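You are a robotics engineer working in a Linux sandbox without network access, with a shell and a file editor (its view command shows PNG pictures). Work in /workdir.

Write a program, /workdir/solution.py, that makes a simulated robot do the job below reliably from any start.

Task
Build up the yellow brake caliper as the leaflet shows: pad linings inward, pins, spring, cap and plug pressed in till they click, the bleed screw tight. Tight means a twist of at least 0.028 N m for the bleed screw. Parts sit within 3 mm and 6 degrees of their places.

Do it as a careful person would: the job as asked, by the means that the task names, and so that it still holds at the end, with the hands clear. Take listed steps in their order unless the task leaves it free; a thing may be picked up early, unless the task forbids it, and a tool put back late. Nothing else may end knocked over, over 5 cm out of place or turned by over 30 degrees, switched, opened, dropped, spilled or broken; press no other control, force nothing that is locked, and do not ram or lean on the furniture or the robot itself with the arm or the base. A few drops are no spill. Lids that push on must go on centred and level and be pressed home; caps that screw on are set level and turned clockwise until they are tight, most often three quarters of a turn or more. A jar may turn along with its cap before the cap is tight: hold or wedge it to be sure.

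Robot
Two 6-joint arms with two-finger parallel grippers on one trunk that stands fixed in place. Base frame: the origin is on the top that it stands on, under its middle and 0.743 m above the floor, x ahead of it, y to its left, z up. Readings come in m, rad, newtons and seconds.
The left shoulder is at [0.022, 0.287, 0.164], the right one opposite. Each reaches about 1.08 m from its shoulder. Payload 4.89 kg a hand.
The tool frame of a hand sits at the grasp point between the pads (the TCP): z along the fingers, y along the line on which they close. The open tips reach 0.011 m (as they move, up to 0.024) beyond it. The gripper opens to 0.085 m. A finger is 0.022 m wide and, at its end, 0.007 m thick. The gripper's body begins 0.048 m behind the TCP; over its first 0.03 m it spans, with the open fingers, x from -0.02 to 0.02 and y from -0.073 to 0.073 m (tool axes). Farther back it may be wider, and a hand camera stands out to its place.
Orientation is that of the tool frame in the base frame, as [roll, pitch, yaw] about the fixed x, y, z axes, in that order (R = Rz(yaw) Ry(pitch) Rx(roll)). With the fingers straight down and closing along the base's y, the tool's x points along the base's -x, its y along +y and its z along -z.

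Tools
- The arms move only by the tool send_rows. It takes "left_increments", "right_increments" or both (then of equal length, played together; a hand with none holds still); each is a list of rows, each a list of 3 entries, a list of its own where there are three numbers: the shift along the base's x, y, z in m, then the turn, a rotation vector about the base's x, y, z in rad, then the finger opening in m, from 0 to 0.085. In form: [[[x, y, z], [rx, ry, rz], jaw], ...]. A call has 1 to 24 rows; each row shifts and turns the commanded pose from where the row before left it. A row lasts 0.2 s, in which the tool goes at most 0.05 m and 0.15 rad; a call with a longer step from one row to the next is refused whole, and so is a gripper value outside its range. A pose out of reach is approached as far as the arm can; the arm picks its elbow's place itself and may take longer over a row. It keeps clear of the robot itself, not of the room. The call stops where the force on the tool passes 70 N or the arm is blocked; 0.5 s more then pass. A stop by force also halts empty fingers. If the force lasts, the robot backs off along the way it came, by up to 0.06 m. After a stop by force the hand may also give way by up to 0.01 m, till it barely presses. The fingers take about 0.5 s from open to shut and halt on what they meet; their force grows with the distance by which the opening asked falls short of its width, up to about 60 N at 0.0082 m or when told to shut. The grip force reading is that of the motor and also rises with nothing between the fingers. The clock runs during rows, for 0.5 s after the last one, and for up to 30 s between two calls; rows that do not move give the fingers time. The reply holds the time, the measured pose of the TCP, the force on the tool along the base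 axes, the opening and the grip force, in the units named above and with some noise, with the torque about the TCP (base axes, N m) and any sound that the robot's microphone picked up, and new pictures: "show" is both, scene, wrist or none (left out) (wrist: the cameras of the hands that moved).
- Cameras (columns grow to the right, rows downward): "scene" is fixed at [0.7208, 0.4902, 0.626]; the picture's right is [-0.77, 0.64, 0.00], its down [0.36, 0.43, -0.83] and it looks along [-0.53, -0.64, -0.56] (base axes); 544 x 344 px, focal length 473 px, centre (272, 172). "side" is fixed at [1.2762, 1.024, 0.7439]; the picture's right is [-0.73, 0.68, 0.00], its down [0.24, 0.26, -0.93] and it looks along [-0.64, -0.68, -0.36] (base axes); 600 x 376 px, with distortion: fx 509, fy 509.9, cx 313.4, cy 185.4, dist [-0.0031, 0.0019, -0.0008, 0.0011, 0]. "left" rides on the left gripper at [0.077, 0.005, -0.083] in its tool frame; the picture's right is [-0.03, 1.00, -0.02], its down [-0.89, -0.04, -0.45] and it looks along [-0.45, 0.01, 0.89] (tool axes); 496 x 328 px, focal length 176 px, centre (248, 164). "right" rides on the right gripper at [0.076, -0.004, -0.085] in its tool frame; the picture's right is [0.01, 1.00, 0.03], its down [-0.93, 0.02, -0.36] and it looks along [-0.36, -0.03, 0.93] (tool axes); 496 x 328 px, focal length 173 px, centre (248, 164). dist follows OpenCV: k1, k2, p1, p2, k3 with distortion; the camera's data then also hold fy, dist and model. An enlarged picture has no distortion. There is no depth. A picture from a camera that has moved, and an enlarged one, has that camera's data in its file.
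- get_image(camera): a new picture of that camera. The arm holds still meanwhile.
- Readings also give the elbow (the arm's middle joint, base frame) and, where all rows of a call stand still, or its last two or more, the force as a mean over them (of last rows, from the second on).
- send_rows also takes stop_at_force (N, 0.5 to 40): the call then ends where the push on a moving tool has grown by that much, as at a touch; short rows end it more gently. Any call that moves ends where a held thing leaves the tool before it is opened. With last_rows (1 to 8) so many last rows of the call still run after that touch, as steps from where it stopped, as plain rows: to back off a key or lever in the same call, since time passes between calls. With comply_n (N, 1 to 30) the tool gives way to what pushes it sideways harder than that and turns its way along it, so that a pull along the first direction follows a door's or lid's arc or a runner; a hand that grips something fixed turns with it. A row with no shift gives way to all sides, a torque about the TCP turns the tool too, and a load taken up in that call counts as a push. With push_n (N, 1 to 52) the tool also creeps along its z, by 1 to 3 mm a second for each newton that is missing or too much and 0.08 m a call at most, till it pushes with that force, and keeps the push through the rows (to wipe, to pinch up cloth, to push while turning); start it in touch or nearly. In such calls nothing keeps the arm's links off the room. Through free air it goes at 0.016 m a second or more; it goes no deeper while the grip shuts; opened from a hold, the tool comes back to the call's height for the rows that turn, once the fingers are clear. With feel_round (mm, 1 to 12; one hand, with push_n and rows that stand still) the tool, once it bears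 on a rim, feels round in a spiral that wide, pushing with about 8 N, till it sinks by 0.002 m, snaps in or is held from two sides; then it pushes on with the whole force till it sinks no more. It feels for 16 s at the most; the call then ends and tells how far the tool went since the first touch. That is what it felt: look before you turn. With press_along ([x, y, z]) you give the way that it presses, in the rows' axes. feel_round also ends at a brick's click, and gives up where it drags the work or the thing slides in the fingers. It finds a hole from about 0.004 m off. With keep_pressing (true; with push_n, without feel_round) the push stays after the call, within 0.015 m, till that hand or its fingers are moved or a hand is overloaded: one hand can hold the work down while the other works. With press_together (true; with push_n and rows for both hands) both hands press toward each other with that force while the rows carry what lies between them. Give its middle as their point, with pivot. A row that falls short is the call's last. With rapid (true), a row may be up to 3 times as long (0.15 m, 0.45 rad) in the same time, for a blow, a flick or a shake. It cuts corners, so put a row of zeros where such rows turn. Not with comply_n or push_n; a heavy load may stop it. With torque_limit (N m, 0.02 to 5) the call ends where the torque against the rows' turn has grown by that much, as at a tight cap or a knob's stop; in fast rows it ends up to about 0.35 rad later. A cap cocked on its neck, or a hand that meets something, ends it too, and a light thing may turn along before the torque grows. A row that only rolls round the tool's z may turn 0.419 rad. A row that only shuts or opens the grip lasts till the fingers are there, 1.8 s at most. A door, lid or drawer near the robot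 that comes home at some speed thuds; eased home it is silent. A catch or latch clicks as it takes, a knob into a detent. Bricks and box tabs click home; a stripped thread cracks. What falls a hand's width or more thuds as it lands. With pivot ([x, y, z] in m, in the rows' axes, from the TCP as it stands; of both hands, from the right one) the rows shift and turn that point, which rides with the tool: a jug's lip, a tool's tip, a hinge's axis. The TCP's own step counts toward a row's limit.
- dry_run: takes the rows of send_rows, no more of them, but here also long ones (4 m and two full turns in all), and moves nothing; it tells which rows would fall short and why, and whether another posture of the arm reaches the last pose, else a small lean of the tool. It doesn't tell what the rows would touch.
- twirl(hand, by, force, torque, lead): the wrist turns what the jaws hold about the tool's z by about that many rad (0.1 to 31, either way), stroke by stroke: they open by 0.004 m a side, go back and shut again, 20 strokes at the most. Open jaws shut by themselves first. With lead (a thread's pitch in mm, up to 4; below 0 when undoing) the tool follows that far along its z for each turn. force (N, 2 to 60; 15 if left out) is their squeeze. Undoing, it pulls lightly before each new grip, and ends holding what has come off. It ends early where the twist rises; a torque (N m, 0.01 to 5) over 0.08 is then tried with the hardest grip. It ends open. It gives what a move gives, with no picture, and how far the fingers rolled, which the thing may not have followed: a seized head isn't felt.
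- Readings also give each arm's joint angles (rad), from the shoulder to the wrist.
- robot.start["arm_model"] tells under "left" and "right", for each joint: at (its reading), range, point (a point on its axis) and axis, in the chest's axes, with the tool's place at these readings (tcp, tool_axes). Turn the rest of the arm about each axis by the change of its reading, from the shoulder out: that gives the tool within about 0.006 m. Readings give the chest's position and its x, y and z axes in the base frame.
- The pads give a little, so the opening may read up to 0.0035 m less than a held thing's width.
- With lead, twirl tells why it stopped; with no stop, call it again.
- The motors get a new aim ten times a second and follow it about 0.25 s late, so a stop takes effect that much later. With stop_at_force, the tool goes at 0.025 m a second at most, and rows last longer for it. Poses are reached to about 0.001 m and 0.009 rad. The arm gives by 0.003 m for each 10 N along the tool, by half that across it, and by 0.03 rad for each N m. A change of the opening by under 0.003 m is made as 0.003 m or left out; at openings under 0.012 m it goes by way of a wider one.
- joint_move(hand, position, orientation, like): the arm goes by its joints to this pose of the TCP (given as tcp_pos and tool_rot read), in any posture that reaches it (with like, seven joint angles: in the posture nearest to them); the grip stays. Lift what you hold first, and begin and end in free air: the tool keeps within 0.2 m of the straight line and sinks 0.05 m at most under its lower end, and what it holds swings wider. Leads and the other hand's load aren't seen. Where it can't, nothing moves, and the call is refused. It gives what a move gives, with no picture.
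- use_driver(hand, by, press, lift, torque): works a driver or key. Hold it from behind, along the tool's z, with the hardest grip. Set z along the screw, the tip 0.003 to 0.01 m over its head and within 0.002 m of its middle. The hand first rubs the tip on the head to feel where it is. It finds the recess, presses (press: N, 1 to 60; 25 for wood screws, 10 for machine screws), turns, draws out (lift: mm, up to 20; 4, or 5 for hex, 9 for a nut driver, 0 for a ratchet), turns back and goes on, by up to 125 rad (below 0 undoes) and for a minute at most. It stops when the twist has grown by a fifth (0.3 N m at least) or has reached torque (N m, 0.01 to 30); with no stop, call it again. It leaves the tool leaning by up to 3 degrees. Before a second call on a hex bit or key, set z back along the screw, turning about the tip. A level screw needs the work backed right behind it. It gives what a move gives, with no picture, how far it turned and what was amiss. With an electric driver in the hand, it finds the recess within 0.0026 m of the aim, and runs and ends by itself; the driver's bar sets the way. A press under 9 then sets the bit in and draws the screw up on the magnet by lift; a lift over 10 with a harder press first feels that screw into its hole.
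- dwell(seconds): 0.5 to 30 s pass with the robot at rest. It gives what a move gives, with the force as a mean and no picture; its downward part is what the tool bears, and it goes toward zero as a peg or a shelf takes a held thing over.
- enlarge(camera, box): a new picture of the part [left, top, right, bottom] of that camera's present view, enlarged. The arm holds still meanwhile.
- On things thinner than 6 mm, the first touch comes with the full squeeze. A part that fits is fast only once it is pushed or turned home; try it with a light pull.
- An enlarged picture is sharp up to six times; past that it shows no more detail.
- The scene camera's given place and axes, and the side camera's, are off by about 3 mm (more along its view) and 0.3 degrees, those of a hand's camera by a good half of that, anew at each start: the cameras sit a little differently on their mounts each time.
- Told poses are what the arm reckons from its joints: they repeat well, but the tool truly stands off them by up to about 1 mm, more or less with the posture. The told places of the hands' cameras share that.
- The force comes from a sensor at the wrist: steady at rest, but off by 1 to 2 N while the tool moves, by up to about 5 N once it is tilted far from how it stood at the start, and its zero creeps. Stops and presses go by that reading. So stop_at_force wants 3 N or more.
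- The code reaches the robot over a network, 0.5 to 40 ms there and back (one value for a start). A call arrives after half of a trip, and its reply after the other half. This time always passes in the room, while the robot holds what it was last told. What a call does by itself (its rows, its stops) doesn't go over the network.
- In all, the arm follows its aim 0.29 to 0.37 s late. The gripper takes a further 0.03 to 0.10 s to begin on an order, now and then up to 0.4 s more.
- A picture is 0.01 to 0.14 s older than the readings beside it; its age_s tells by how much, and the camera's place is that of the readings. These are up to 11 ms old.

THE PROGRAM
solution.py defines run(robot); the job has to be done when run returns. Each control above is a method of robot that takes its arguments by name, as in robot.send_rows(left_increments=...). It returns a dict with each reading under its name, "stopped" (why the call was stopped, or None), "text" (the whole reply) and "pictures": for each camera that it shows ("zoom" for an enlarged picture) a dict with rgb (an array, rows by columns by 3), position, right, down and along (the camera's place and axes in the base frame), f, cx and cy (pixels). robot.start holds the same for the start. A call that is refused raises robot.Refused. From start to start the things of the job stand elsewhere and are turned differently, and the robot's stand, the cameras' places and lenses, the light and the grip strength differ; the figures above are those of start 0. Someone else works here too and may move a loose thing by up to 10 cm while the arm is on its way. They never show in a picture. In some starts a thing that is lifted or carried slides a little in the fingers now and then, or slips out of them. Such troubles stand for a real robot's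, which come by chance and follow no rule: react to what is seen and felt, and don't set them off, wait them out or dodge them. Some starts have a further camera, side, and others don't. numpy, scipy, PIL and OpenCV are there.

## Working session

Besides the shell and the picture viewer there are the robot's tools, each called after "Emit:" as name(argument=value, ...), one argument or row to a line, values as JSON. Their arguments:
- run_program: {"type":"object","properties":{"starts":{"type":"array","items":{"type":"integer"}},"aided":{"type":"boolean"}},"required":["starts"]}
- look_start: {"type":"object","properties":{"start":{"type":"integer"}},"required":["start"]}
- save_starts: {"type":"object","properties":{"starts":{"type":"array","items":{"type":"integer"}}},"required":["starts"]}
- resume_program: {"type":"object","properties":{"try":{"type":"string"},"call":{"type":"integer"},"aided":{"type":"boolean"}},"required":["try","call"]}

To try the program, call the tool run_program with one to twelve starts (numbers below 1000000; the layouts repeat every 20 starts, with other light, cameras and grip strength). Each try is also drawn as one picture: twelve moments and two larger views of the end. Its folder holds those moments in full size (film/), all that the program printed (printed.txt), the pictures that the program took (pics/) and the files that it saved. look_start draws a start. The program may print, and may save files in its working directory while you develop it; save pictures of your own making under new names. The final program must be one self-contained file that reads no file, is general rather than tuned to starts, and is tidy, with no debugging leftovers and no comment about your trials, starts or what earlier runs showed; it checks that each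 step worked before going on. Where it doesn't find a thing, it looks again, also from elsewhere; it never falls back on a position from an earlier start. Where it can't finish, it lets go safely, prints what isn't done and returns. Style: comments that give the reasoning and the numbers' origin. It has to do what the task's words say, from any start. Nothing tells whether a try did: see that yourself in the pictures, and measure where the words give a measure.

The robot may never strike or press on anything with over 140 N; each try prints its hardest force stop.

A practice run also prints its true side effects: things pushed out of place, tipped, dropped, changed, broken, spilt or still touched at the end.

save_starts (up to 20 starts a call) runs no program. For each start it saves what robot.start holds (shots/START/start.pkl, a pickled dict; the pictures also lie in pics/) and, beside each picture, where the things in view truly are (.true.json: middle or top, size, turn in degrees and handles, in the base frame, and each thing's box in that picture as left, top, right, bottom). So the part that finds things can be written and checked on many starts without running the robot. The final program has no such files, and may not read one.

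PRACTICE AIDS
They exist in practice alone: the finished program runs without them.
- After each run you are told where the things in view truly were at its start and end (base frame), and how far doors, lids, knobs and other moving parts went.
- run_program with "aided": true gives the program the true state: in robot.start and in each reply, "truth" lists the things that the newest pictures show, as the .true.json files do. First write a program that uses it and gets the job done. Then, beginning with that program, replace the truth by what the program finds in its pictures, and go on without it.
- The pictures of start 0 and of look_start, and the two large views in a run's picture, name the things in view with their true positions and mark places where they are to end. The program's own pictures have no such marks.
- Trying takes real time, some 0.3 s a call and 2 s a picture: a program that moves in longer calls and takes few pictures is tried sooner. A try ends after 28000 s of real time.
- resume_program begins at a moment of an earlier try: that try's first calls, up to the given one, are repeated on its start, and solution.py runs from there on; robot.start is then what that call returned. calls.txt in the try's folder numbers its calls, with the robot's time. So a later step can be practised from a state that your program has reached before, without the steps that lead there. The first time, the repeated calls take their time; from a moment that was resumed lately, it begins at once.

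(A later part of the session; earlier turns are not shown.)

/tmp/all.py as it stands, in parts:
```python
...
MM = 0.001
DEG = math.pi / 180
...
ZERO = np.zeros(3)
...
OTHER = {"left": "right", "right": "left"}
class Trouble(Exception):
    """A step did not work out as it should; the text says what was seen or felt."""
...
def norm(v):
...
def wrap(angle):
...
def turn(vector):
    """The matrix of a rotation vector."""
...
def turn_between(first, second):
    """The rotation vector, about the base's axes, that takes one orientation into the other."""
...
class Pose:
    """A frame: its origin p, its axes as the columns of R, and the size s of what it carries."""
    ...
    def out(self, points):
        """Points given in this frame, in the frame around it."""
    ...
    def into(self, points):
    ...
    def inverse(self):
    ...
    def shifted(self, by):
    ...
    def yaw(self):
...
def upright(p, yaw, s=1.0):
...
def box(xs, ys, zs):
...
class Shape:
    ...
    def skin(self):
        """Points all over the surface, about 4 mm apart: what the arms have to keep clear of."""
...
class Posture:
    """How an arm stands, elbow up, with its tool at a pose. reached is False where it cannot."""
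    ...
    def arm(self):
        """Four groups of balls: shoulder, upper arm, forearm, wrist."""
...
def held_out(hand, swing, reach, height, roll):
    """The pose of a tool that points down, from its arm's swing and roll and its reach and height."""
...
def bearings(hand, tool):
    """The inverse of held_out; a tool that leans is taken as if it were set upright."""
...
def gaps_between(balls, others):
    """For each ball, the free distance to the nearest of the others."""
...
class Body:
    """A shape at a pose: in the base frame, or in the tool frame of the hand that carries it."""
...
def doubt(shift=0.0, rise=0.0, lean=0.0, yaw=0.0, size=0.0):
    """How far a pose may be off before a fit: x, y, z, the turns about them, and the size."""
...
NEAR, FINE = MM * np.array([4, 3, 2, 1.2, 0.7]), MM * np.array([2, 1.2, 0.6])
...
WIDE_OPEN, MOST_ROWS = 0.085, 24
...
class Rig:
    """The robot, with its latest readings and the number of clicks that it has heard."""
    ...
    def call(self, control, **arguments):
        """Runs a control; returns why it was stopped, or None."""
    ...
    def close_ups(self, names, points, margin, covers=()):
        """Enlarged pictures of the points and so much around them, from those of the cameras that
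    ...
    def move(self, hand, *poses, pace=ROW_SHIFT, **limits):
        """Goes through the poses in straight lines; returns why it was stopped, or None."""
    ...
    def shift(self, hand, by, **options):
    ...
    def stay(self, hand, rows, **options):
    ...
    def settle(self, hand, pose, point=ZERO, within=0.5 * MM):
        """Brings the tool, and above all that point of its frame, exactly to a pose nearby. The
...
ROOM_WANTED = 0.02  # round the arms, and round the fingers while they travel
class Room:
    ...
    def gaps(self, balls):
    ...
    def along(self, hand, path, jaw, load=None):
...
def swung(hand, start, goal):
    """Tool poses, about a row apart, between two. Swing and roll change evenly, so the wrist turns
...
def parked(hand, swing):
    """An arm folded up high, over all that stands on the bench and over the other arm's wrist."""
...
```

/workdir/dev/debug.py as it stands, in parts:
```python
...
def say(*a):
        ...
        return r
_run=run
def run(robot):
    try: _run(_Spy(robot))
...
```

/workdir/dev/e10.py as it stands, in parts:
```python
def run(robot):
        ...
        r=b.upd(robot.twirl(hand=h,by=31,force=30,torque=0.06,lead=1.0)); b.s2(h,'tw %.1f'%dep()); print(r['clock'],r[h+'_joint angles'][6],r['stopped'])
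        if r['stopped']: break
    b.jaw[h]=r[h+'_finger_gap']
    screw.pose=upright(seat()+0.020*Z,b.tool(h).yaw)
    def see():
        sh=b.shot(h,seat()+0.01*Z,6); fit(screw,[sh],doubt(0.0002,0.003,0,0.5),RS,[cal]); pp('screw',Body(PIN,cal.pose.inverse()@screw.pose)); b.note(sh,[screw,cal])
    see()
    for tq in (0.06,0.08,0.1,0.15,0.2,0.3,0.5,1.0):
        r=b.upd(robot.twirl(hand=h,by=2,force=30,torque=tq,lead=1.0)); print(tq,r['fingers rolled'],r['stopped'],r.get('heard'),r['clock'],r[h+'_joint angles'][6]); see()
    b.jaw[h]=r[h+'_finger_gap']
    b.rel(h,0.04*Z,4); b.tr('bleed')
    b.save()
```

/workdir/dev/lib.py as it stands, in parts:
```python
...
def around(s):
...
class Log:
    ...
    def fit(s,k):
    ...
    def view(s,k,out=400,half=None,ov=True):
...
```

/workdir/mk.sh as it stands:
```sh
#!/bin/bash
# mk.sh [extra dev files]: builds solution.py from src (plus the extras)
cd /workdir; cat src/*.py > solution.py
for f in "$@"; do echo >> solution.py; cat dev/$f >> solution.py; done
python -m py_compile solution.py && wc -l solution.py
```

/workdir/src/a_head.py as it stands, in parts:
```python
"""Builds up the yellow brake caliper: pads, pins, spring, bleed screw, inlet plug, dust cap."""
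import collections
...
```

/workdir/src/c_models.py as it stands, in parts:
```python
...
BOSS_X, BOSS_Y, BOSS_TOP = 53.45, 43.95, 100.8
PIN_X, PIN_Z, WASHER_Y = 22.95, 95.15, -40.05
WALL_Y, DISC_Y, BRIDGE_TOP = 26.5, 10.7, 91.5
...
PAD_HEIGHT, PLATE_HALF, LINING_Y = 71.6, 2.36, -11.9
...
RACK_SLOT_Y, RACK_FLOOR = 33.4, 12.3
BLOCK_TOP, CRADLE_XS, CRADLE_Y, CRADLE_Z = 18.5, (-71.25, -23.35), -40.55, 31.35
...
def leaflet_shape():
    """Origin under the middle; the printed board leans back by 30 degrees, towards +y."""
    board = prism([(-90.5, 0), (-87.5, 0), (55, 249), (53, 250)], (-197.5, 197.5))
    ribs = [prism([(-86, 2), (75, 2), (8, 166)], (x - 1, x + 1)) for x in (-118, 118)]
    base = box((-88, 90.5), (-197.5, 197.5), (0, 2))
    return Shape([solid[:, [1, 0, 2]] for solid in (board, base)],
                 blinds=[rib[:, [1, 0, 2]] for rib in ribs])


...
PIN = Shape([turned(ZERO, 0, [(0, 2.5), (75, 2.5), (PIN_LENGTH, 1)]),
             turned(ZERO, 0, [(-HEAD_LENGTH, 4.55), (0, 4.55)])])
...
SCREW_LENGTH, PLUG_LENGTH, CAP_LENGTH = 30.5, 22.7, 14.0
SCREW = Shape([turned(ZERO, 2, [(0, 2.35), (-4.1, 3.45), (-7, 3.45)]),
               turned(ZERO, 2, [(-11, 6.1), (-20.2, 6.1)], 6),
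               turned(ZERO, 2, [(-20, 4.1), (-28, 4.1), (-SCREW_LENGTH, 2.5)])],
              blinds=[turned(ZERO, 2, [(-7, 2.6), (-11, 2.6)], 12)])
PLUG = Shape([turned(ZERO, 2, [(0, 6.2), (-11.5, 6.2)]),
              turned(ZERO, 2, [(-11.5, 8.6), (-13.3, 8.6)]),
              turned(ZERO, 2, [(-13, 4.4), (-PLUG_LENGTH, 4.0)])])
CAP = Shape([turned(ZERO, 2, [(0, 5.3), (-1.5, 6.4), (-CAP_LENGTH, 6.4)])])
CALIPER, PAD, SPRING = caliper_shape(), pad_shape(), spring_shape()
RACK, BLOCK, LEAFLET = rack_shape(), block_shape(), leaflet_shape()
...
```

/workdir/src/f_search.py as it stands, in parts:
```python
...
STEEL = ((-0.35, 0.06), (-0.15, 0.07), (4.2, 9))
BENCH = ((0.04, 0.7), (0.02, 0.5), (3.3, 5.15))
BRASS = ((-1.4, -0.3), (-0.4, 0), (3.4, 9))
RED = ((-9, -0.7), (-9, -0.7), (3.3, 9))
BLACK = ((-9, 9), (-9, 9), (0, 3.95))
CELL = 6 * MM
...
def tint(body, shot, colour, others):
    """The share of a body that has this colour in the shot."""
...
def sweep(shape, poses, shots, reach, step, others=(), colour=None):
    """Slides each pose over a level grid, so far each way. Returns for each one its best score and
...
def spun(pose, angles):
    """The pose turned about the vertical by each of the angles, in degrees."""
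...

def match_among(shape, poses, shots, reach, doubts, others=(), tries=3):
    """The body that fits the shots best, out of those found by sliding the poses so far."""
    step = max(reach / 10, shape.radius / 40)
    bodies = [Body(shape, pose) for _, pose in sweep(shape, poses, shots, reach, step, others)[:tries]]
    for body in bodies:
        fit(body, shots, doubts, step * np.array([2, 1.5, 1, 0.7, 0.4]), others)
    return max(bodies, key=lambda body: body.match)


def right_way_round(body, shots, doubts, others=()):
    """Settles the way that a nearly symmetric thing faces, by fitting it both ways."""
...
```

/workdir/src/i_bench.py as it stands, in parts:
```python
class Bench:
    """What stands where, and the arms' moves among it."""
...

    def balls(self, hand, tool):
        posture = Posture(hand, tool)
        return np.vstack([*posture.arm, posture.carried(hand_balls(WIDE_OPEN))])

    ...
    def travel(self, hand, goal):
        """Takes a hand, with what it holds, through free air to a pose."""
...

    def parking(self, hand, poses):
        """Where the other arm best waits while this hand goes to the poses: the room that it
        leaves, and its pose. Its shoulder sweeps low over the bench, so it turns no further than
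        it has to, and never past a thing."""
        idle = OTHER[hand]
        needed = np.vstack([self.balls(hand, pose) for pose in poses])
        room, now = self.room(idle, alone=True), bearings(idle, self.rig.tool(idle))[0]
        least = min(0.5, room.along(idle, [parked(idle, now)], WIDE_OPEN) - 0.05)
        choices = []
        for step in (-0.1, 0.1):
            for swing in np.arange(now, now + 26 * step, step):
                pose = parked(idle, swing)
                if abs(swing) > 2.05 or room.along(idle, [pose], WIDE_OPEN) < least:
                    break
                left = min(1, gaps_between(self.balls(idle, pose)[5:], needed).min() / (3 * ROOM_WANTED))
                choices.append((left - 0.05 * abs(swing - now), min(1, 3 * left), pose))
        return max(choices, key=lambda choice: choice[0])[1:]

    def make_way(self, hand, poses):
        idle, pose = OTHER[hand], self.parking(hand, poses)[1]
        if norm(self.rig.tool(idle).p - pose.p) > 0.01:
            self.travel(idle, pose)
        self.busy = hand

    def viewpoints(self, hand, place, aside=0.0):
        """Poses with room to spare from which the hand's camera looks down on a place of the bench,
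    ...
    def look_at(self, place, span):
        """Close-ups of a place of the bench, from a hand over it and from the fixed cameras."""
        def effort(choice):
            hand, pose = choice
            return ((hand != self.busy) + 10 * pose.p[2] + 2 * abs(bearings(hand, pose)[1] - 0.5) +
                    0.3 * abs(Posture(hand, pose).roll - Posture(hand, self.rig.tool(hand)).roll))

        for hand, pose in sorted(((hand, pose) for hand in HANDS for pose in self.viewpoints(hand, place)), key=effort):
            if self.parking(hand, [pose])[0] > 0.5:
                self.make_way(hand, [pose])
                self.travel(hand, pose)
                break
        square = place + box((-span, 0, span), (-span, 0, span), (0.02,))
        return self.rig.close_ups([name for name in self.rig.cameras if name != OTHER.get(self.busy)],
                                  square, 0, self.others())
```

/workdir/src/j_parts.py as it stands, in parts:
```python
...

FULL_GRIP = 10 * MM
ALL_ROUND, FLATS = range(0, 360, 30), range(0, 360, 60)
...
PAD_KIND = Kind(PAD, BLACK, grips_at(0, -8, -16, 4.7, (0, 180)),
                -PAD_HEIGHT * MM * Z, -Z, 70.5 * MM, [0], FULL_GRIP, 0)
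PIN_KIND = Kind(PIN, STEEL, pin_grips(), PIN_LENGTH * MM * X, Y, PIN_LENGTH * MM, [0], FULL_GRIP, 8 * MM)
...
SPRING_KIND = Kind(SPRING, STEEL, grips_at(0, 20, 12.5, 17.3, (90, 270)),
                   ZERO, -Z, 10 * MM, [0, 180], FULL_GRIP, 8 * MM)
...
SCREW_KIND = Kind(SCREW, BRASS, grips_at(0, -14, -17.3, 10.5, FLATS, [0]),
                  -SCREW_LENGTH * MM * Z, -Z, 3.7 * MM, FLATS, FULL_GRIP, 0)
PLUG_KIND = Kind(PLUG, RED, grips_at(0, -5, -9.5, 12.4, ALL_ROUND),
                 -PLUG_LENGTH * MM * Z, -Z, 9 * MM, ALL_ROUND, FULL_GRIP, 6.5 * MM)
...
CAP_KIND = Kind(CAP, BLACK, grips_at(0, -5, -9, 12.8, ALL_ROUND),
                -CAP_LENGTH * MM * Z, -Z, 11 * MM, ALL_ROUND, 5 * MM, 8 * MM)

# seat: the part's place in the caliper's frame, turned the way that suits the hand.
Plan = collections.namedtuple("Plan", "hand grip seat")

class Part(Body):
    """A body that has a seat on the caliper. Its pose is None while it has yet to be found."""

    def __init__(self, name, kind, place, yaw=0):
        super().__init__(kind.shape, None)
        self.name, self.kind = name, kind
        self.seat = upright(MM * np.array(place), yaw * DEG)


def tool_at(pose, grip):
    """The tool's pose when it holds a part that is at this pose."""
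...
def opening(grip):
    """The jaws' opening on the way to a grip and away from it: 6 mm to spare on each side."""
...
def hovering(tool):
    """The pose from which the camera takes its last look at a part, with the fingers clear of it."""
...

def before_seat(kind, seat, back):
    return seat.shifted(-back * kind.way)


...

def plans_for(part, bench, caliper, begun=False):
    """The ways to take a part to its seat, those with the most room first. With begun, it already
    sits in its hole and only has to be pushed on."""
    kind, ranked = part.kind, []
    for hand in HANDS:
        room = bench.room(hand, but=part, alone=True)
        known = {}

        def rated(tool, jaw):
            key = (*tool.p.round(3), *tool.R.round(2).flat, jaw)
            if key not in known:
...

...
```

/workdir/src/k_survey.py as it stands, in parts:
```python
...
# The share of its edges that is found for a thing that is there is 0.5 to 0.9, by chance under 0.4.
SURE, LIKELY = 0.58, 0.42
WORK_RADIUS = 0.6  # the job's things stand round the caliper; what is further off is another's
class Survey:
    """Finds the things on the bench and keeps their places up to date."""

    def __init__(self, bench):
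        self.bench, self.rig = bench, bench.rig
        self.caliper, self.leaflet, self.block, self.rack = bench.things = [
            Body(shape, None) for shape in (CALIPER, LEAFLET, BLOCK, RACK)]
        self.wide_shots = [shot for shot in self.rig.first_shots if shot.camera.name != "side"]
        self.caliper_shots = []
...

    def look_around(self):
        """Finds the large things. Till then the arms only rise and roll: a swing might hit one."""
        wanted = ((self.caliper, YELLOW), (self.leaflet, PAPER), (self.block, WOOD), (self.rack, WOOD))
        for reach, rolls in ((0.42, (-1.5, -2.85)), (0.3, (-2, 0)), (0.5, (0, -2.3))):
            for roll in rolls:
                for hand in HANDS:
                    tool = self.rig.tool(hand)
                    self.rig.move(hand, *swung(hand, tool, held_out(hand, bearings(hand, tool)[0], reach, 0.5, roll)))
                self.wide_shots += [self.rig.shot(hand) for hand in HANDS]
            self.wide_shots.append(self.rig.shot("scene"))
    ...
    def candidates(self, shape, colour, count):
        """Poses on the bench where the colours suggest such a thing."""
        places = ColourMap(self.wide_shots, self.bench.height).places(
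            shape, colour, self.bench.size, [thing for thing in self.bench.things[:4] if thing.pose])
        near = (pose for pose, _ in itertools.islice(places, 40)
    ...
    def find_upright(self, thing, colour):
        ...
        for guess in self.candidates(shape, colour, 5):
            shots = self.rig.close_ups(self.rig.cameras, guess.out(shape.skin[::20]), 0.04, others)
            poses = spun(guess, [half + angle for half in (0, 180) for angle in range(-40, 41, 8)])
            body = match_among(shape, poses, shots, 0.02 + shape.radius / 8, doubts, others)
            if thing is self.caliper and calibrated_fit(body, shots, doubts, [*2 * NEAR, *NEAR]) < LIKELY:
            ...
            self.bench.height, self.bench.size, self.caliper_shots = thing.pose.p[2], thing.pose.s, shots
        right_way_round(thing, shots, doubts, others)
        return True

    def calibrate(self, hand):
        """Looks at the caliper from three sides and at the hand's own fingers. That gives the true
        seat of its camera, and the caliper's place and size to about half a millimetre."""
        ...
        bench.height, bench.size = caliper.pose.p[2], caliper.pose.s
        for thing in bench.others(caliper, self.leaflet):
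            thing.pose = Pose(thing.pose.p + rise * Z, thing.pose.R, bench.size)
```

```bash
cd /workdir && python - <<'E'
p='src/f_search.py'; s=open(p).read()
s=s.replace("BRASS = ((-1.4, -0.3), (-0.4, 0), (3.4, 9))","BRASS = ((-2, -0.9), (-0.55, -0.05), (3.4, 9))").replace("BLACK = ((-9, 9), (-9, 9), (0, 3.95))","BLACK = ((-0.55, 0.13), (-0.35, 0.1), (0, 4.3))\nDRAB = ((-0.65, 0.08), (-0.35, 0.1), (0, 4.9))")
s=s.replace('''def match_among(shape, poses, shots, reach, doubts, others=(), tries=3):''','''def match_among(shape, poses, shots, reach, doubts, others=(), colour=None):''')
s=s.replace('''    step = max(reach / 10, shape.radius / 40)
    bodies = [Body(shape, pose) for _, pose in sweep(shape, poses, shots, reach, step, others)[:tries]]
''','''    step = 1.3 * MM + shape.radius / 55
    bodies = [Body(shape, pose) for _, pose in sweep(shape, poses, shots, reach, step, others, colour)[:4]]
''').replace("return max(bodies, key=lambda body: body.match)","return max(bodies, key=lambda body: body.match, default=Body(shape, None))")
open(p,'w').write(s)

p='src/c_models.py'; s=open(p).read()
s=s.replace("[(-90.5, 0), (-87.5, 0), (55, 249), (53, 250)], (-197.5, 197.5)","[(-95, 0), (-92, 0), (58, 261.5), (56, 262.5)], (-207, 207)").replace("[(-86, 2), (75, 2), (8, 166)], (x - 1, x + 1)) for x in (-118, 118)","[(-90, 2), (79, 2), (8, 174)], (x - 1, x + 1)) for x in (-124, 124)").replace("box((-88, 90.5), (-197.5, 197.5), (0, 2))","box((-92, 95), (-207, 207), (0, 2))")
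open(p,'w').write(s)

p='src/i_bench.py'; s=open(p).read()
a=s.index("    def parking("); b=s.index("    def make_way(")
s=s[:a]+'''    def swings(self, hand):
        """The swings that an arm can get to: the foot of its upper arm sweeps round some 70 mm over
        the bench and cannot pass a taller thing."""
        room, now = self.room(hand, alone=True), Posture(hand, self.rig.tool(hand)).swing

        def gap(swing):
            return room.gaps(Posture(hand, parked(hand, swing)).arm[1]).min()

        least = min(2 * MM, gap(now) - MM)
        return [now] + [swing for step in (-0.1, 0.1) for swing in itertools.takewhile(
            lambda swing: abs(swing) < 2 and gap(swing) > least, itertools.count(now + step, step))]

    def parking(self, hand):
        """Returns a function that tells, for poses of this hand, how much room the other arm can
        leave them (1 is plenty) and where it best waits for that, swinging as little as may be."""
        idle, own = OTHER[hand], self.swings(hand)
        room, swings = self.room(idle, alone=True), self.swings(idle)
        stands = [(pose, self.balls(idle, pose, 1), room.along(idle, [pose], WIDE_OPEN) / 3 - abs(swing - swings[0]) / 10)
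                  for swing in swings for pose in [parked(idle, swing)]]

        def best_for(poses):
            needed = np.vstack([self.balls(hand, pose) for pose in poses])
            rated = [(min(1, gaps_between(balls, needed).min() / (3 * ROOM_WANTED)), worth, pose)
                     for pose, balls, worth in stands]
            left, _, pose = max(rated, key=lambda entry: entry[0] + entry[1])
            gets_there = all(min(own) - 0.1 < Posture(hand, pose).swing < max(own) + 0.1 for pose in poses)
            return (min(1, 3 * left) if gets_there else -1), pose

        return best_for

'''+s[b:]
s=s.replace("self.parking(hand, poses)[1]","self.parking(hand)(poses)[1]")
s=s.replace('''    def balls(self, hand, tool):
        posture = Posture(hand, tool)
        return np.vstack([*posture.arm, posture''','''    def balls(self, hand, tool, first_limb=0):
        posture = Posture(hand, tool)
        return np.vstack([*posture.arm[first_limb:], posture''')
a=s.index("        def effort(choice):"); b=s.index("        square = place")
s=s[:a]+'''        def effort(choice):
            hand, pose = choice
            _, reach, height, roll = bearings(hand, pose)
            # Close to its shoulder an arm stands in its own view.
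            return ((hand != self.busy) + 10 * height + 20 * max(0, 0.33 - reach) +
                    0.3 * abs(roll - Posture(hand, self.rig.tool(hand)).roll))

        parking = functools.cache(self.parking)
        for hand, pose in sorted(((hand, pose) for hand in HANDS for pose in self.viewpoints(hand, place)), key=effort):
            if parking(hand)([pose])[0] > 0.5:
                self.make_way(hand, [pose, pose.shifted(-0.1 * Z)])
                self.travel(hand, pose)
                break
'''+s[b:]
s=s.replace('''        return self.rig.close_ups([name for name in self.rig.cameras if name != OTHER.get(self.busy)],
                                  square, 0, self.others())''','''        return self.rig.close_ups([self.busy], square, 0)''').replace("Close-ups of a place of the bench, from a hand over it and from the fixed cameras.","A close-up of a place of the bench from a hand over it, if one can get there.")
open(p,'w').write(s)

p='src/j_parts.py'; s=open(p).read()
s=s.replace('''    def __init__(self, name, kind, place, yaw=0):
        super().__init__(kind.shape, None)
        self.name, self.kind = name, kind
        self.seat = upright(MM * np.array(place), yaw * DEG)
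''','''    def __init__(self, name, kind, seat):
        super().__init__(kind.shape, None)
        self.name, self.kind, self.seat = name, kind, seat
''')
s=s.replace('''FULL_GRIP = 10 * MM''','''def at(x, y, z, yaw=0, tip=ZERO):
    """A pose from mm and degrees: first tipped by a rotation vector, then turned by yaw."""
    return Pose(MM * np.array([x, y, z]), turn(yaw * DEG * Z) @ turn(np.multiply(tip, DEG)))


FULL_GRIP = 10 * MM''')
s=s.replace('''# seat: the part's place in''','''# Where the parts are laid out: the holder, the places in it, and how far from them they may sit.
HOLES = ((24, 42.7), (71.75, 42.7))
HOMES = {
    PAD: (RACK, [at(0, slot * RACK_SLOT_Y + side * 4.77, RACK_FLOOR + PAD_HEIGHT, 90 - 90 * side)
                 for slot in (-1, 1) for side in (-1, 1)], 0.03),
    PIN: (BLOCK, [at(x, side * CRADLE_Y, CRADLE_Z, 90 * side) for x in CRADLE_XS for side in (-1, 1)], 0.01),
    SCREW: (BLOCK, [at(x, y, 38.6, yaw) for x, y in HOLES for yaw in (0, 20, 40)], 0.005),
    PLUG: (BLOCK, [at(x, y, 32.1) for x, y in HOLES], 0.005),
    CAP: (BLOCK, [at(0, 0, BLOCK_TOP + CAP_LENGTH)], 0.11)}

# The ways that a part can lie on a level top.
RESTS = {
    PAD: [at(0, 0, PAD_HEIGHT), at(0, 36, PLATE_HALF, 0, -90 * X), at(0, -36, -LINING_Y, 0, 90 * X)],
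    PIN: [at(-35, 0, 4.55, 0, 1.6 * Y)],
    SPRING: [at(0, 0, 0)],
    SCREW: [at(15, 0, 6.1, 0, 90 * Y)],
    PLUG: [at(0, 0, PLUG_LENGTH)],
    CAP: [at(0, 0, CAP_LENGTH)]}

# seat: the part's place in''')
a=s.index("def plans_for(")
s=s[:a]+'''def choose_plan(part, bench, caliper, begun):
    """The way to take a part to its seat that leaves the most room, and the tool poses on it. With
    begun, the part already sits in its hole and only has to be pushed on."""
    kind, ranked = part.kind, []
    for hand in HANDS:
        room, known = bench.room(hand, but=part, alone=True), {}
        for grip, seat in itertools.product(kind.grips, spun(part.seat, kind.spins)):
            if begun and norm(turn_between(part.pose.R, caliper.pose.R @ seat.R)) > 0.6:
                continue
            tools = [tool_at(part.pose, grip), tool_at(caliper.pose @ before_seat(kind, seat, grip.short), grip)]
            tools += [hovering(tool) for tool in tools]
            if not begun:
                tools += [tool_at(caliper.pose @ before_seat(kind, seat, kind.stroke + STAND_OFF, up), grip)
                          for up in (0, OVER_SEAT)]
            keys = [(*tool.p.round(3), *tool.R.round(2).flat, grip.width) for tool in tools]
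            for key, tool in zip(keys, tools):
                if key not in known:
                    posture = Posture(hand, tool)
                    known[key] = room.around(posture, opening(grip), at_fingers=1.5 * MM), posture.roll
            rooms, rolls = zip(*(known[key] for key in keys))
            cost = grip.cost + 0.1 * (hand != bench.busy) + 0.02 * (np.ptp(rolls) + np.abs(rolls).max())
            ranked.append((min(rooms), cost, Plan(hand, grip, seat, tools)))
    parking, best_worth, best = functools.cache(bench.parking), -math.inf, None
    for room, cost, plan in sorted(ranked, key=lambda entry: entry[1] - entry[0]):
        if room > 0 and room - cost > best_worth:
            room = min(room, parking(plan.hand)(plan.tools)[0])
            if room > 0 and room - cost > best_worth:
                best_worth, best = room - cost, plan
    if not best:
        raise Trouble(f"neither hand has room to take the {part.name} to its seat")
    return best


'''
a=s.index("def before_seat("); b=s.index("def choose_plan(")
s=s[:a]+'''# A part sets out with its nose so far before the hole. Before that it is measured so far higher up,
# where it is clear of the caliper even if it has slid in the fingers.
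STAND_OFF, OVER_SEAT = 3 * MM, 16 * MM


def before_seat(kind, seat, back, up=0.0):
    return seat.shifted(up * Z - back * kind.way)


'''+s[b:]
s=s.replace('"Plan", "hand grip seat")','"Plan", "hand grip seat tools")')
open(p,'w').write(s)

p='src/k_survey.py'; s=open(p).read()
s=s.replace("SURE, LIKELY = 0.58, 0.42","SURE, LIKELY = 0.53, 0.42")
s=s.replace('''    def __init__(self, bench):
        self.bench, self.rig = bench, bench.rig
        self.caliper, self.leaflet, self.block, self.rack = bench.things = [
            Body(shape, None) for shape in (CALIPER, LEAFLET, BLOCK, RACK)]
''','''    def __init__(self, bench, parts):
        self.bench, self.rig, self.parts = bench, bench.rig, parts
        self.caliper, self.leaflet, self.block, self.rack = self.large = [
            Body(shape, None) for shape in (CALIPER, LEAFLET, BLOCK, RACK)]
        bench.things = self.large + parts
''').replace("self.bench.things[:4]","self.large")
s=s.replace('''        for reach, rolls in ((0.42, (-1.5, -2.85)), (0.3, (-2, 0)), (0.5, (0, -2.3))):
            for roll in rolls:
                for hand in HANDS:
                    tool = self.rig.tool(hand)
                    self.rig.move(hand, *swung(hand, tool, held_out(hand, bearings(hand, tool)[0], reach, 0.5, roll)))
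''','''        for furthest, height, rolls in ((0.45, 0.5, (-1.5, -2.85)), (0.35, 0.62, (-2.2, 0)), (0.27, 0.42, (-1, -2))):
            for roll in rolls:
                for hand in HANDS:
                    swing, reach, _, _ = bearings(hand, self.wide_shots[0].tools[hand])
                    goal = held_out(hand, swing, np.clip(reach - 0.04, 0.22, furthest), height, roll)
                    self.rig.move(hand, *swung(hand, self.rig.tool(hand), goal))
''').replace("only rise and roll: a swing might hit one.","only draw back, rise and roll.")
s=s.replace('''            shots = self.rig.close_ups(self.rig.cameras, guess.out(shape.skin[::20]), 0.04, others)
            poses = spun(guess, [half + angle for half in (0, 180) for angle in range(-40, 41, 8)])
''','''            if thing is self.leaflet:
                shots = self.wide_shots[-8:]
                poses = [pose for size in (0.95, 1, 1.06) for pose in spun(Pose(guess.p, guess.R, size), range(-12, 13, 4))]
            else:
                shots = self.rig.close_ups(self.rig.cameras, guess.out(shape.skin[::20]), 0.05, others)
                poses = spun(guess, [half + angle for half in (0, 180) for angle in range(-40, 41, 8)])
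''').replace('''        right_way_round(thing, shots, doubts, others)
        return True
''','''        right_way_round(thing, shots, doubts, others)
        if thing is self.rack:
            self.sort_out(thing, shots)  # the pads stand tall enough to be in an arm's way
        return True
''').replace("for thing in bench.others(caliper, self.leaflet):","for thing in bench.others(caliper, self.leaflet):")
s+='''    def sort_out(self, holder, shots):
        """Looks in a holder's places for those of its parts that have yet to be seen clearly."""
        for part in self.parts:
            shape, homes, play = HOMES.get(part.shape, (None,) * 3)
            if shape is holder.shape and not part.pose:
                self.pick_out(part, [holder.pose @ home for home in homes], play, shots, 0.3 if part.shape is PAD else LIKELY)

    def pick_out(self, part, poses, reach, shots, enough=SURE):
        """Looks for a part so far round some poses, and takes its pose if it is there."""
        others = self.bench.others(part)
        body = match_among(part.shape, poses, shots, reach, doubt(3 * MM, 0.4 * MM, 0.003, 0.1), others, part.kind.colour)
        if body.match < enough or max(tint(body, shot, part.kind.colour, others) for shot in shots) < 0.3:
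            return False
        part.pose, part.match = body.pose, body.match
        return True

    def follow(self, holder, shots):
        """Measures a holder again, as someone may have moved it along with what is on it."""
        before, others = holder.pose, self.bench.others(holder)
        riders = [part for part in others if part in self.parts and
                  np.all(np.abs(before.into(part.pose.p)[:2]) < holder.shape.corners.max(0)[:2])]
        doubts, near = doubt(5 * MM, 0.3 * MM, 0, 0.05), Body(holder.shape, before)
        if fit(near, shots, doubts, NEAR, others) < LIKELY and near.points > 100:
            near = match_among(holder.shape, spun(before, range(-40, 41, 5)), shots, 0.11, doubts, self.large[:2])
        if near.match > LIKELY and near.points > 100:
            holder.pose = near.pose
            for part in riders:
                part.pose = holder.pose @ before.inverse() @ part.pose

    def places_for(self, part, hints):
        """Where to look: at the hints, in its holder, where its colour shows, round the caliper."""
        yield from hints
        yield from (holder.pose.p for holder in self.large if holder.shape is HOMES.get(part.shape, [None])[0])
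        self.wide_shots += [self.rig.shot(name) for name in (*HANDS, "scene")]
        if part.shape is SPRING:
            yield from (pose.p for pose in self.candidates(SPRING, STEEL, 2))
        yield from (self.caliper.pose.out((x, y, 0)) for x in (-0.2, 0.2, 0, -0.4, 0.4) for y in (0.12, -0.08))

    def find(self, part, hints=()):
        """Looks for a part from above, place after place."""
        part.pose, seen = None, []
        for place in self.places_for(part, hints):
            place = place * (1, 1, 0) + self.bench.height * Z
            if any(norm(place - other) < 0.04 for other in seen):
                continue
            seen.append(place)
            shots = self.bench.look_at(place, 0.12)
            if not shots:
                continue
            tops = [self.bench.height]
            for holder in (self.block, self.rack):
                if norm(holder.pose.p - place) < 0.2:
                    self.follow(holder, shots)
                    self.sort_out(holder, shots)
                    tops += [holder.pose.out(BLOCK_TOP * MM * Z)[2]] * (holder is self.block)
            yaws = np.arange(0, 360, 10 if part.shape.radius > 0.03 else 30) * DEG
            poses = [upright((*place[:2], top), yaw, self.bench.size) @ rest
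                     for top in tops for rest in RESTS[part.shape] for yaw in yaws]
            if part.pose or self.pick_out(part, poses, 0.14, shots):
                return
        raise Trouble(f"the {part.name} was not found")


'''
open(p,'w').write(s)
E
cat > src/l_job.py <<'E'
# ---------------------------------------------------------------------------------------------
# The job
# ---------------------------------------------------------------------------------------------

TOUCH, SNAG, FIRMEST = 7.0, 16.0, 50.0  # N: a touch, more than sliding takes, the hardest push
GIVE = 0.35 * MM                        # how far arm and pads give for each newton
ATTEMPTS = 6


class Job:
    def __init__(self, robot):
        # In the leaflet's order. The linings face the disc, the pins enter at the washers, and the
        # caliper's plate names its +x boss BLEED and the other one INLET. The screw's seat is where
        # its thread takes; the cap's is set once the screw is tight.
        self.screw = Part("bleed screw", SCREW_KIND, at(BOSS_X, BOSS_Y, BOSS_TOP + SCREW_LENGTH - 3.7))
        self.cap = Part("dust cap", CAP_KIND, None)
        self.parts = [
            Part("back pad", PAD_KIND, at(0, 23.3, 103.3)),
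            Part("front pad", PAD_KIND, at(0, -23.3, 103.3, 180)),
            Part("first pin", PIN_KIND, at(-PIN_X, WASHER_Y, PIN_Z, 90)),
            Part("second pin", PIN_KIND, at(PIN_X, WASHER_Y, PIN_Z, 90)),
            Part("spring", SPRING_KIND, at(0, 0, BRIDGE_TOP)),
            self.screw,
            Part("inlet plug", PLUG_KIND, at(-BOSS_X, BOSS_Y, 114.3)),
            self.cap]
        self.rig = Rig(robot)
        self.bench = Bench(self.rig)
        self.survey = Survey(self.bench, self.parts)
        self.caliper = self.survey.caliper
        self.done = []

    def build(self):
        self.survey.look_around()
        for part in self.parts:
            self.install(part)
            self.done.append(part)

    def install(self, part):
        """Takes a part to its seat. Whatever goes wrong, it lets go, looks, and starts from there."""
        hints = []
        for _ in range(ATTEMPTS):
            try:
                if not part.pose:
                    self.survey.find(part, hints)
                begun = self.is_begun(part)
                plan = choose_plan(part, self.bench, self.caliper, begun)
                self.survey.calibrate(plan.hand)
                hints = [part.pose.p]
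                self.take(part, plan, begun)
                if not begun:
                    self.bring(part, plan)
                clicked = self.push(part, plan)
                if part is self.screw:
                    self.tighten(plan.hand)
                self.let_go(part, plan)
                hints = [part.pose.p]
                if self.is_seated(part, plan, clicked):
                    return
            except Trouble as trouble:
                print(f"{part.name}: {trouble}")
                if part.hand:
                    raise
        raise Trouble(f"the {part.name} is not in after {ATTEMPTS} attempts")

    def is_begun(self, part):
        """Whether a part already sits in its hole, if not all the way."""
        off = self.caliper.pose.into(part.pose.out(part.kind.nose)) - part.seat.out(part.kind.nose)
        back = -off @ part.kind.way
        return back < part.kind.stroke and norm(off + back * part.kind.way) < 6 * MM

    def close_look(self, hand, points, margin):
        """Close-ups near the caliper, from the hand and the fixed cameras. An arm's told pose is off
        by up to 1 mm, so the caliper is measured anew by its camera, and the others are tied to that."""
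        bench, caliper = self.bench, self.caliper
        covers = [thing for thing in bench.things if thing.pose]
        own = self.rig.close_ups([hand], points, margin)
        fit(caliper, own, doubt(0.7 * MM, 0.1 * MM, 0, 0.001), FINE, covers)
        fixed = self.rig.close_ups([name for name in self.rig.cameras if name not in HANDS], points, margin,
                                   [self.survey.leaflet])
        for shot in fixed:
            gauge = Body(CALIPER, caliper.pose)
            if fit(gauge, [shot], doubt(1.5 * MM, 1.5 * MM), NEAR[1:], [c for c in covers if c is not caliper]) > LIKELY:
                shot.told = shot.told.shifted(caliper.pose.p - gauge.pose.p)
                own.append(shot)
        return own

    def take(self, part, plan, begun):
        """Grips a part, after a last look at it from just above."""
        rig, hand, grip = self.rig, plan.hand, plan.grip
        self.bench.make_way(hand, plan.tools)
        rig.jaws[hand] = opening(grip)
        self.bench.travel(hand, hovering(tool_at(part.pose, grip)))
        if not begun:
            before = part.pose
            shots = rig.close_ups([hand], part.pose.out(part.shape.skin), 8 * MM)
            yaws = (-20, 0, 20) if part is self.screw else (0,)
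            if not shots or not self.survey.pick_out(part, spun(before, yaws), 6 * MM, shots, LIKELY):
                part.pose = None
                raise Trouble("it is no longer where it was seen")
        tool = tool_at(part.pose, grip)
        rig.settle(hand, tool @ Pose(-0.025 * Z), within=1.5 * MM)
        if rig.move(hand, tool, stop_at_force=TOUCH):
            rig.move(hand, hovering(tool))
            part.pose = part.pose if begun else None
            raise Trouble("the fingers met something on their way down")
        rig.settle(hand, tool, within=0.7 * MM)
        rig.grip(hand, max(0, grip.width - part.kind.squeeze))
        held = rig.tool(hand).inverse() @ part.pose
        nominal = tool.inverse() @ part.pose
        if not self.holds(hand, part, grip):
            rig.grip(hand, opening(grip))
            rig.move(hand, hovering(tool))
            part.pose = None
            raise Trouble("the fingers did not close on it squarely")
        # The fingers centre it between them.
        part.pose, part.hand = held.shifted((nominal.p - held.p) * Y), hand

    def holds(self, hand, part, grip):
        width, gap = grip.width * self.bench.size, self.rig.gap(hand)
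        return max(width / 2, self.rig.jaws[hand] + 0.8 * MM) < gap < width + 2 * MM

    def holding(self, part, pose):
        """The tool's pose that has the held part at this pose of the caliper's frame."""
        tool = self.caliper.pose @ pose @ part.pose.inverse()
        return Pose(tool.p, tool.R)

    def bring(self, part, plan):
        """Lifts a part, carries it over, measures how it sits in the fingers, and lines it up."""
        rig, hand, kind = self.rig, plan.hand, part.kind
        stopped = rig.shift(hand, 0.035 * Z, pace=0.008)
        if stopped or not self.holds(hand, part, plan.grip):
            raise Trouble(stopped or "it slipped out of the fingers")
        over, start = (before_seat(kind, plan.seat, kind.stroke + STAND_OFF, up) for up in (OVER_SEAT, 0))
        self.bench.travel(hand, self.holding(part, over).shifted(0.015 * Z))
        rig.move(hand, self.holding(part, over), stop_at_force=TOUCH)
        points = np.vstack([(rig.tool(hand) @ part.pose).out(part.shape.skin), self.caliper.pose.out(start.out(kind.nose))])
        shots = self.close_look(hand, points, 0.025)
        doubts = np.array([3 * MM, 0.3 * MM, 3 * MM, 0.005, 0.04, 0.005, 0])
        if fit(part, shots, doubts, NEAR, self.bench.others()) < LIKELY:
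            raise Trouble("it does not show in the fingers as it should")
        rig.settle(hand, self.holding(part, over), part.pose.out(kind.nose), 2 * MM)
        rig.move(hand, self.holding(part, start), stop_at_force=TOUCH)
        rig.settle(hand, self.holding(part, start), part.pose.out(kind.nose))

    def push(self, part, plan):
        """Slides a part in, and presses it on till it clicks. Returns whether it did."""
        rig, hand, kind = self.rig, plan.hand, part.kind
        way, goal = self.caliper.pose.R @ kind.way, self.holding(part, before_seat(kind, plan.seat, plan.grip.short))
        rig.stay(hand, 2)
        free, clicks, felt = rig.force(hand), rig.clicks, 0
        for _ in range(40):
            to_go, force = (goal.p - rig.tool(hand).p) @ way, (free - rig.force(hand)) @ way
            if rig.clicks > clicks or force > FIRMEST or to_go < (MM if plan.grip.short else -6 * MM):
                break
            if to_go < kind.click + 2 * MM and force > TOUCH / 2 and not kind.click:
                break
            if to_go > kind.click + 2 * MM and force > SNAG:
                felt += 1
                if felt > 3:
                    break
                rig.shift(hand, -way * GIVE * force)
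                rig.stay(hand, 4, push_n=SNAG, feel_round=4, press_along=way.tolist())
            elif to_go > kind.click + 3 * MM or force < TOUCH / 2:
                rig.shift(hand, way * max(to_go + 2 * MM * (not plan.grip.short), MM), stop_at_force=TOUCH)
            else:
                rig.shift(hand, way * 2 * MM)
        rig.shift(hand, -way * GIVE * max(0, force - 2))
        return rig.clicks > clicks

    def tighten(self, hand):
        """Runs the screw in and tightens it with over twice the twist asked for."""
        for _ in range(8):
            stopped = self.rig.call("twirl", hand=hand, by=31, force=30, torque=0.07, lead=1.0)
            if stopped and self.rig.readings["fingers rolled"] < 0.5:
                break
        self.rig.jaws[hand] = self.rig.gap(hand)
        self.screw.seat = at(BOSS_X, BOSS_Y, 121)

    def let_go(self, part, plan):
        rig, hand = self.rig, plan.hand
        part.pose, part.hand = rig.tool(hand) @ part.pose, None
        rig.grip(hand, opening(plan.grip))
        rig.move(hand, hovering(rig.tool(hand)), pace=0.015)

    def is_seated(self, part, plan, clicked):
        """Measures where the part has ended up."""
        shots = self.close_look(plan.hand, part.pose.out(part.shape.skin), 0.025)
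        others = self.bench.others(part)
        tries = [Body(part.shape, pose) for pose in spun(part.pose, (-20, 0, 20) if part is self.screw else (0,))]
        best = max(tries, key=lambda body: fit(body, shots, doubt(2 * MM, 2 * MM, 0.03, 0.1), NEAR, others))
        part.pose, part.match = best.pose, best.match
        off = self.caliper.pose.into(part.pose.p) - part.seat.p
        print(part.name, "clicked" * clicked, (off / MM).round(1), round(part.pose.lean / DEG, 1), round(part.match, 2))
        if part is self.screw:
            self.cap.seat = part.seat.shifted((off[2] + 3 * MM) * Z)
        return norm(off) < 2.5 * MM and (clicked or not part.kind.click)

    def stand_clear(self):
        for hand in HANDS:
            self.bench.travel(hand, parked(hand, np.clip(bearings(hand, self.rig.tool(hand))[0], -2, 1)))


def run(robot):
    job = Job(robot)
    try:
        job.build()
        job.stand_clear()
    except Trouble as trouble:
        print(f"Stopped: {trouble}. Not fitted:", ", ".join(part.name for part in job.parts[len(job.done):]))
E
python - <<'E'
p='/workdir/dev/debug.py'; s=open(p).read()
s=s.replace("_run=run\n",'''_cp=choose_plan
def choose_plan(part,bench,caliper,begun):
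    p=_cp(part,bench,caliper,begun); say('PLAN',part.name,p.hand,'begun'*bool(begun),'cost %.2f short %.3f'%(p.grip.cost,p.grip.short),[bearings(p.hand,t).round(2).tolist() for t in p.tools[:2]]); return p
_print=print
def print(*a,**k):
    _print(*a,**k)
    if not k: say('PRINT',*a)
_run=run
''')
open(p,'w').write(s)
E
./mk.sh debug.py && cd dev && cat > t8.py <<'E'
from lib import *
import time
names={'caliper pad':PAD_KIND,'pad pin':PIN_KIND,'bleed screw':SCREW_KIND,'dust cap':CAP_KIND,'inlet plug':PLUG_KIND,'pad spring':SPRING_KIND}
for s in (40,41,44,46,49,50):
    L=Log(f'023_start{s}'); _,T=around(s%20); out=f'{s}'
    sv=Survey.__new__(Survey); sv.bench=Bench(None); sv.parts=[Part(n,names[n],None) for n in ['caliper pad']*2+['pad pin']*2+['bleed screw','inlet plug','dust cap','pad spring']]
    t0=time.time()
    for k,f in enumerate(L.F):
        if f['caller']=='run' and f['shots']:
            b,shots,o=L.fit(k); sv.bench.things=[x for x in o+[b] if x.shape not in(PAD,SPRING)]+sv.parts
            if b.shape is SPRING:
                sv.pick_out(sv.parts[-1],[upright(b.pose.p+[.05,.03,0],y*DEG,b.pose.s) for y in range(0,360,10)],0.14,shots)
            else: sv.sort_out(b,shots)
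    for p in sv.parts:
        if not p.pose: out+=f' | {p.name[-5:]} NONE'; continue
        c=p.pose.out(p.shape.middle); t=min([t for t in T if t['name']==p.name],key=lambda t:norm(c-t['centre']))
        out+=f' | {p.name[-5:]} m{p.match:.2f} {norm(c-t["centre"])*1000:.1f}mm'+(f' {wrap(6*(p.pose.yaw-t["yaw"]*DEG))/6/DEG:.0f}d' if p.shape is SCREW else f' {wrap(p.pose.yaw-t["yaw"]*DEG)/DEG:.0f}d' if p.shape in(PAD,PIN) else '')
    print(out,round(time.time()-t0,1))
E
python t8.py
```

```text
1706 solution.py
40 | r pad m0.73 0.7mm -0d | r pad m0.73 9.6mm 179d | d pin m0.67 1.1mm 89d | d pin m0.61 1.5mm 90d | screw m0.61 1.0mm -5d |  plug m0.86 0.8mm | t cap m0.92 1.2mm | pring m0.86 1.3mm 1.6
41 | r pad m0.87 0.6mm 0d | r pad m0.72 0.2mm 0d | d pin m0.78 0.8mm 89d | d pin m0.76 1.0mm 90d | screw m0.76 0.5mm -8d |  plug m0.79 0.9mm | t cap m0.95 0.8mm | pring m0.86 1.5mm 1.3
44 | r pad m0.70 1.6mm -0d | r pad m0.69 9.9mm -180d | d pin m0.59 5.2mm 90d | d pin m0.53 5.6mm -90d | screw NONE |  plug NONE | t cap NONE | pring m0.81 0.9mm 1.3
46 | r pad m0.74 1.2mm -1d | r pad m0.67 10.6mm 180d | d pin m0.69 0.9mm 90d | d pin m0.54 4.7mm 90d | screw m0.75 0.6mm -3d |  plug m0.86 1.0mm | t cap m0.82 0.5mm | pring m0.94 1.1mm 1.5
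49 | r pad m0.76 1.2mm 0d | r pad m0.66 10.8mm 179d | d pin m0.81 0.6mm 89d | d pin m0.73 1.1mm 89d | screw m0.72 0.9mm -2d |  plug m0.77 1.0mm | t cap m0.89 0.5mm | pring m0.88 1.2mm 1.4
50 | r pad m0.65 1.0mm -0d | r pad m0.59 1.3mm 0d | d pin m0.84 1.0mm 90d | d pin m0.74 1.1mm 89d | screw m0.69 1.2mm -4d |  plug m0.87 0.7mm | t cap m0.83 0.6mm | pring m0.79 1.5mm 1.3
```

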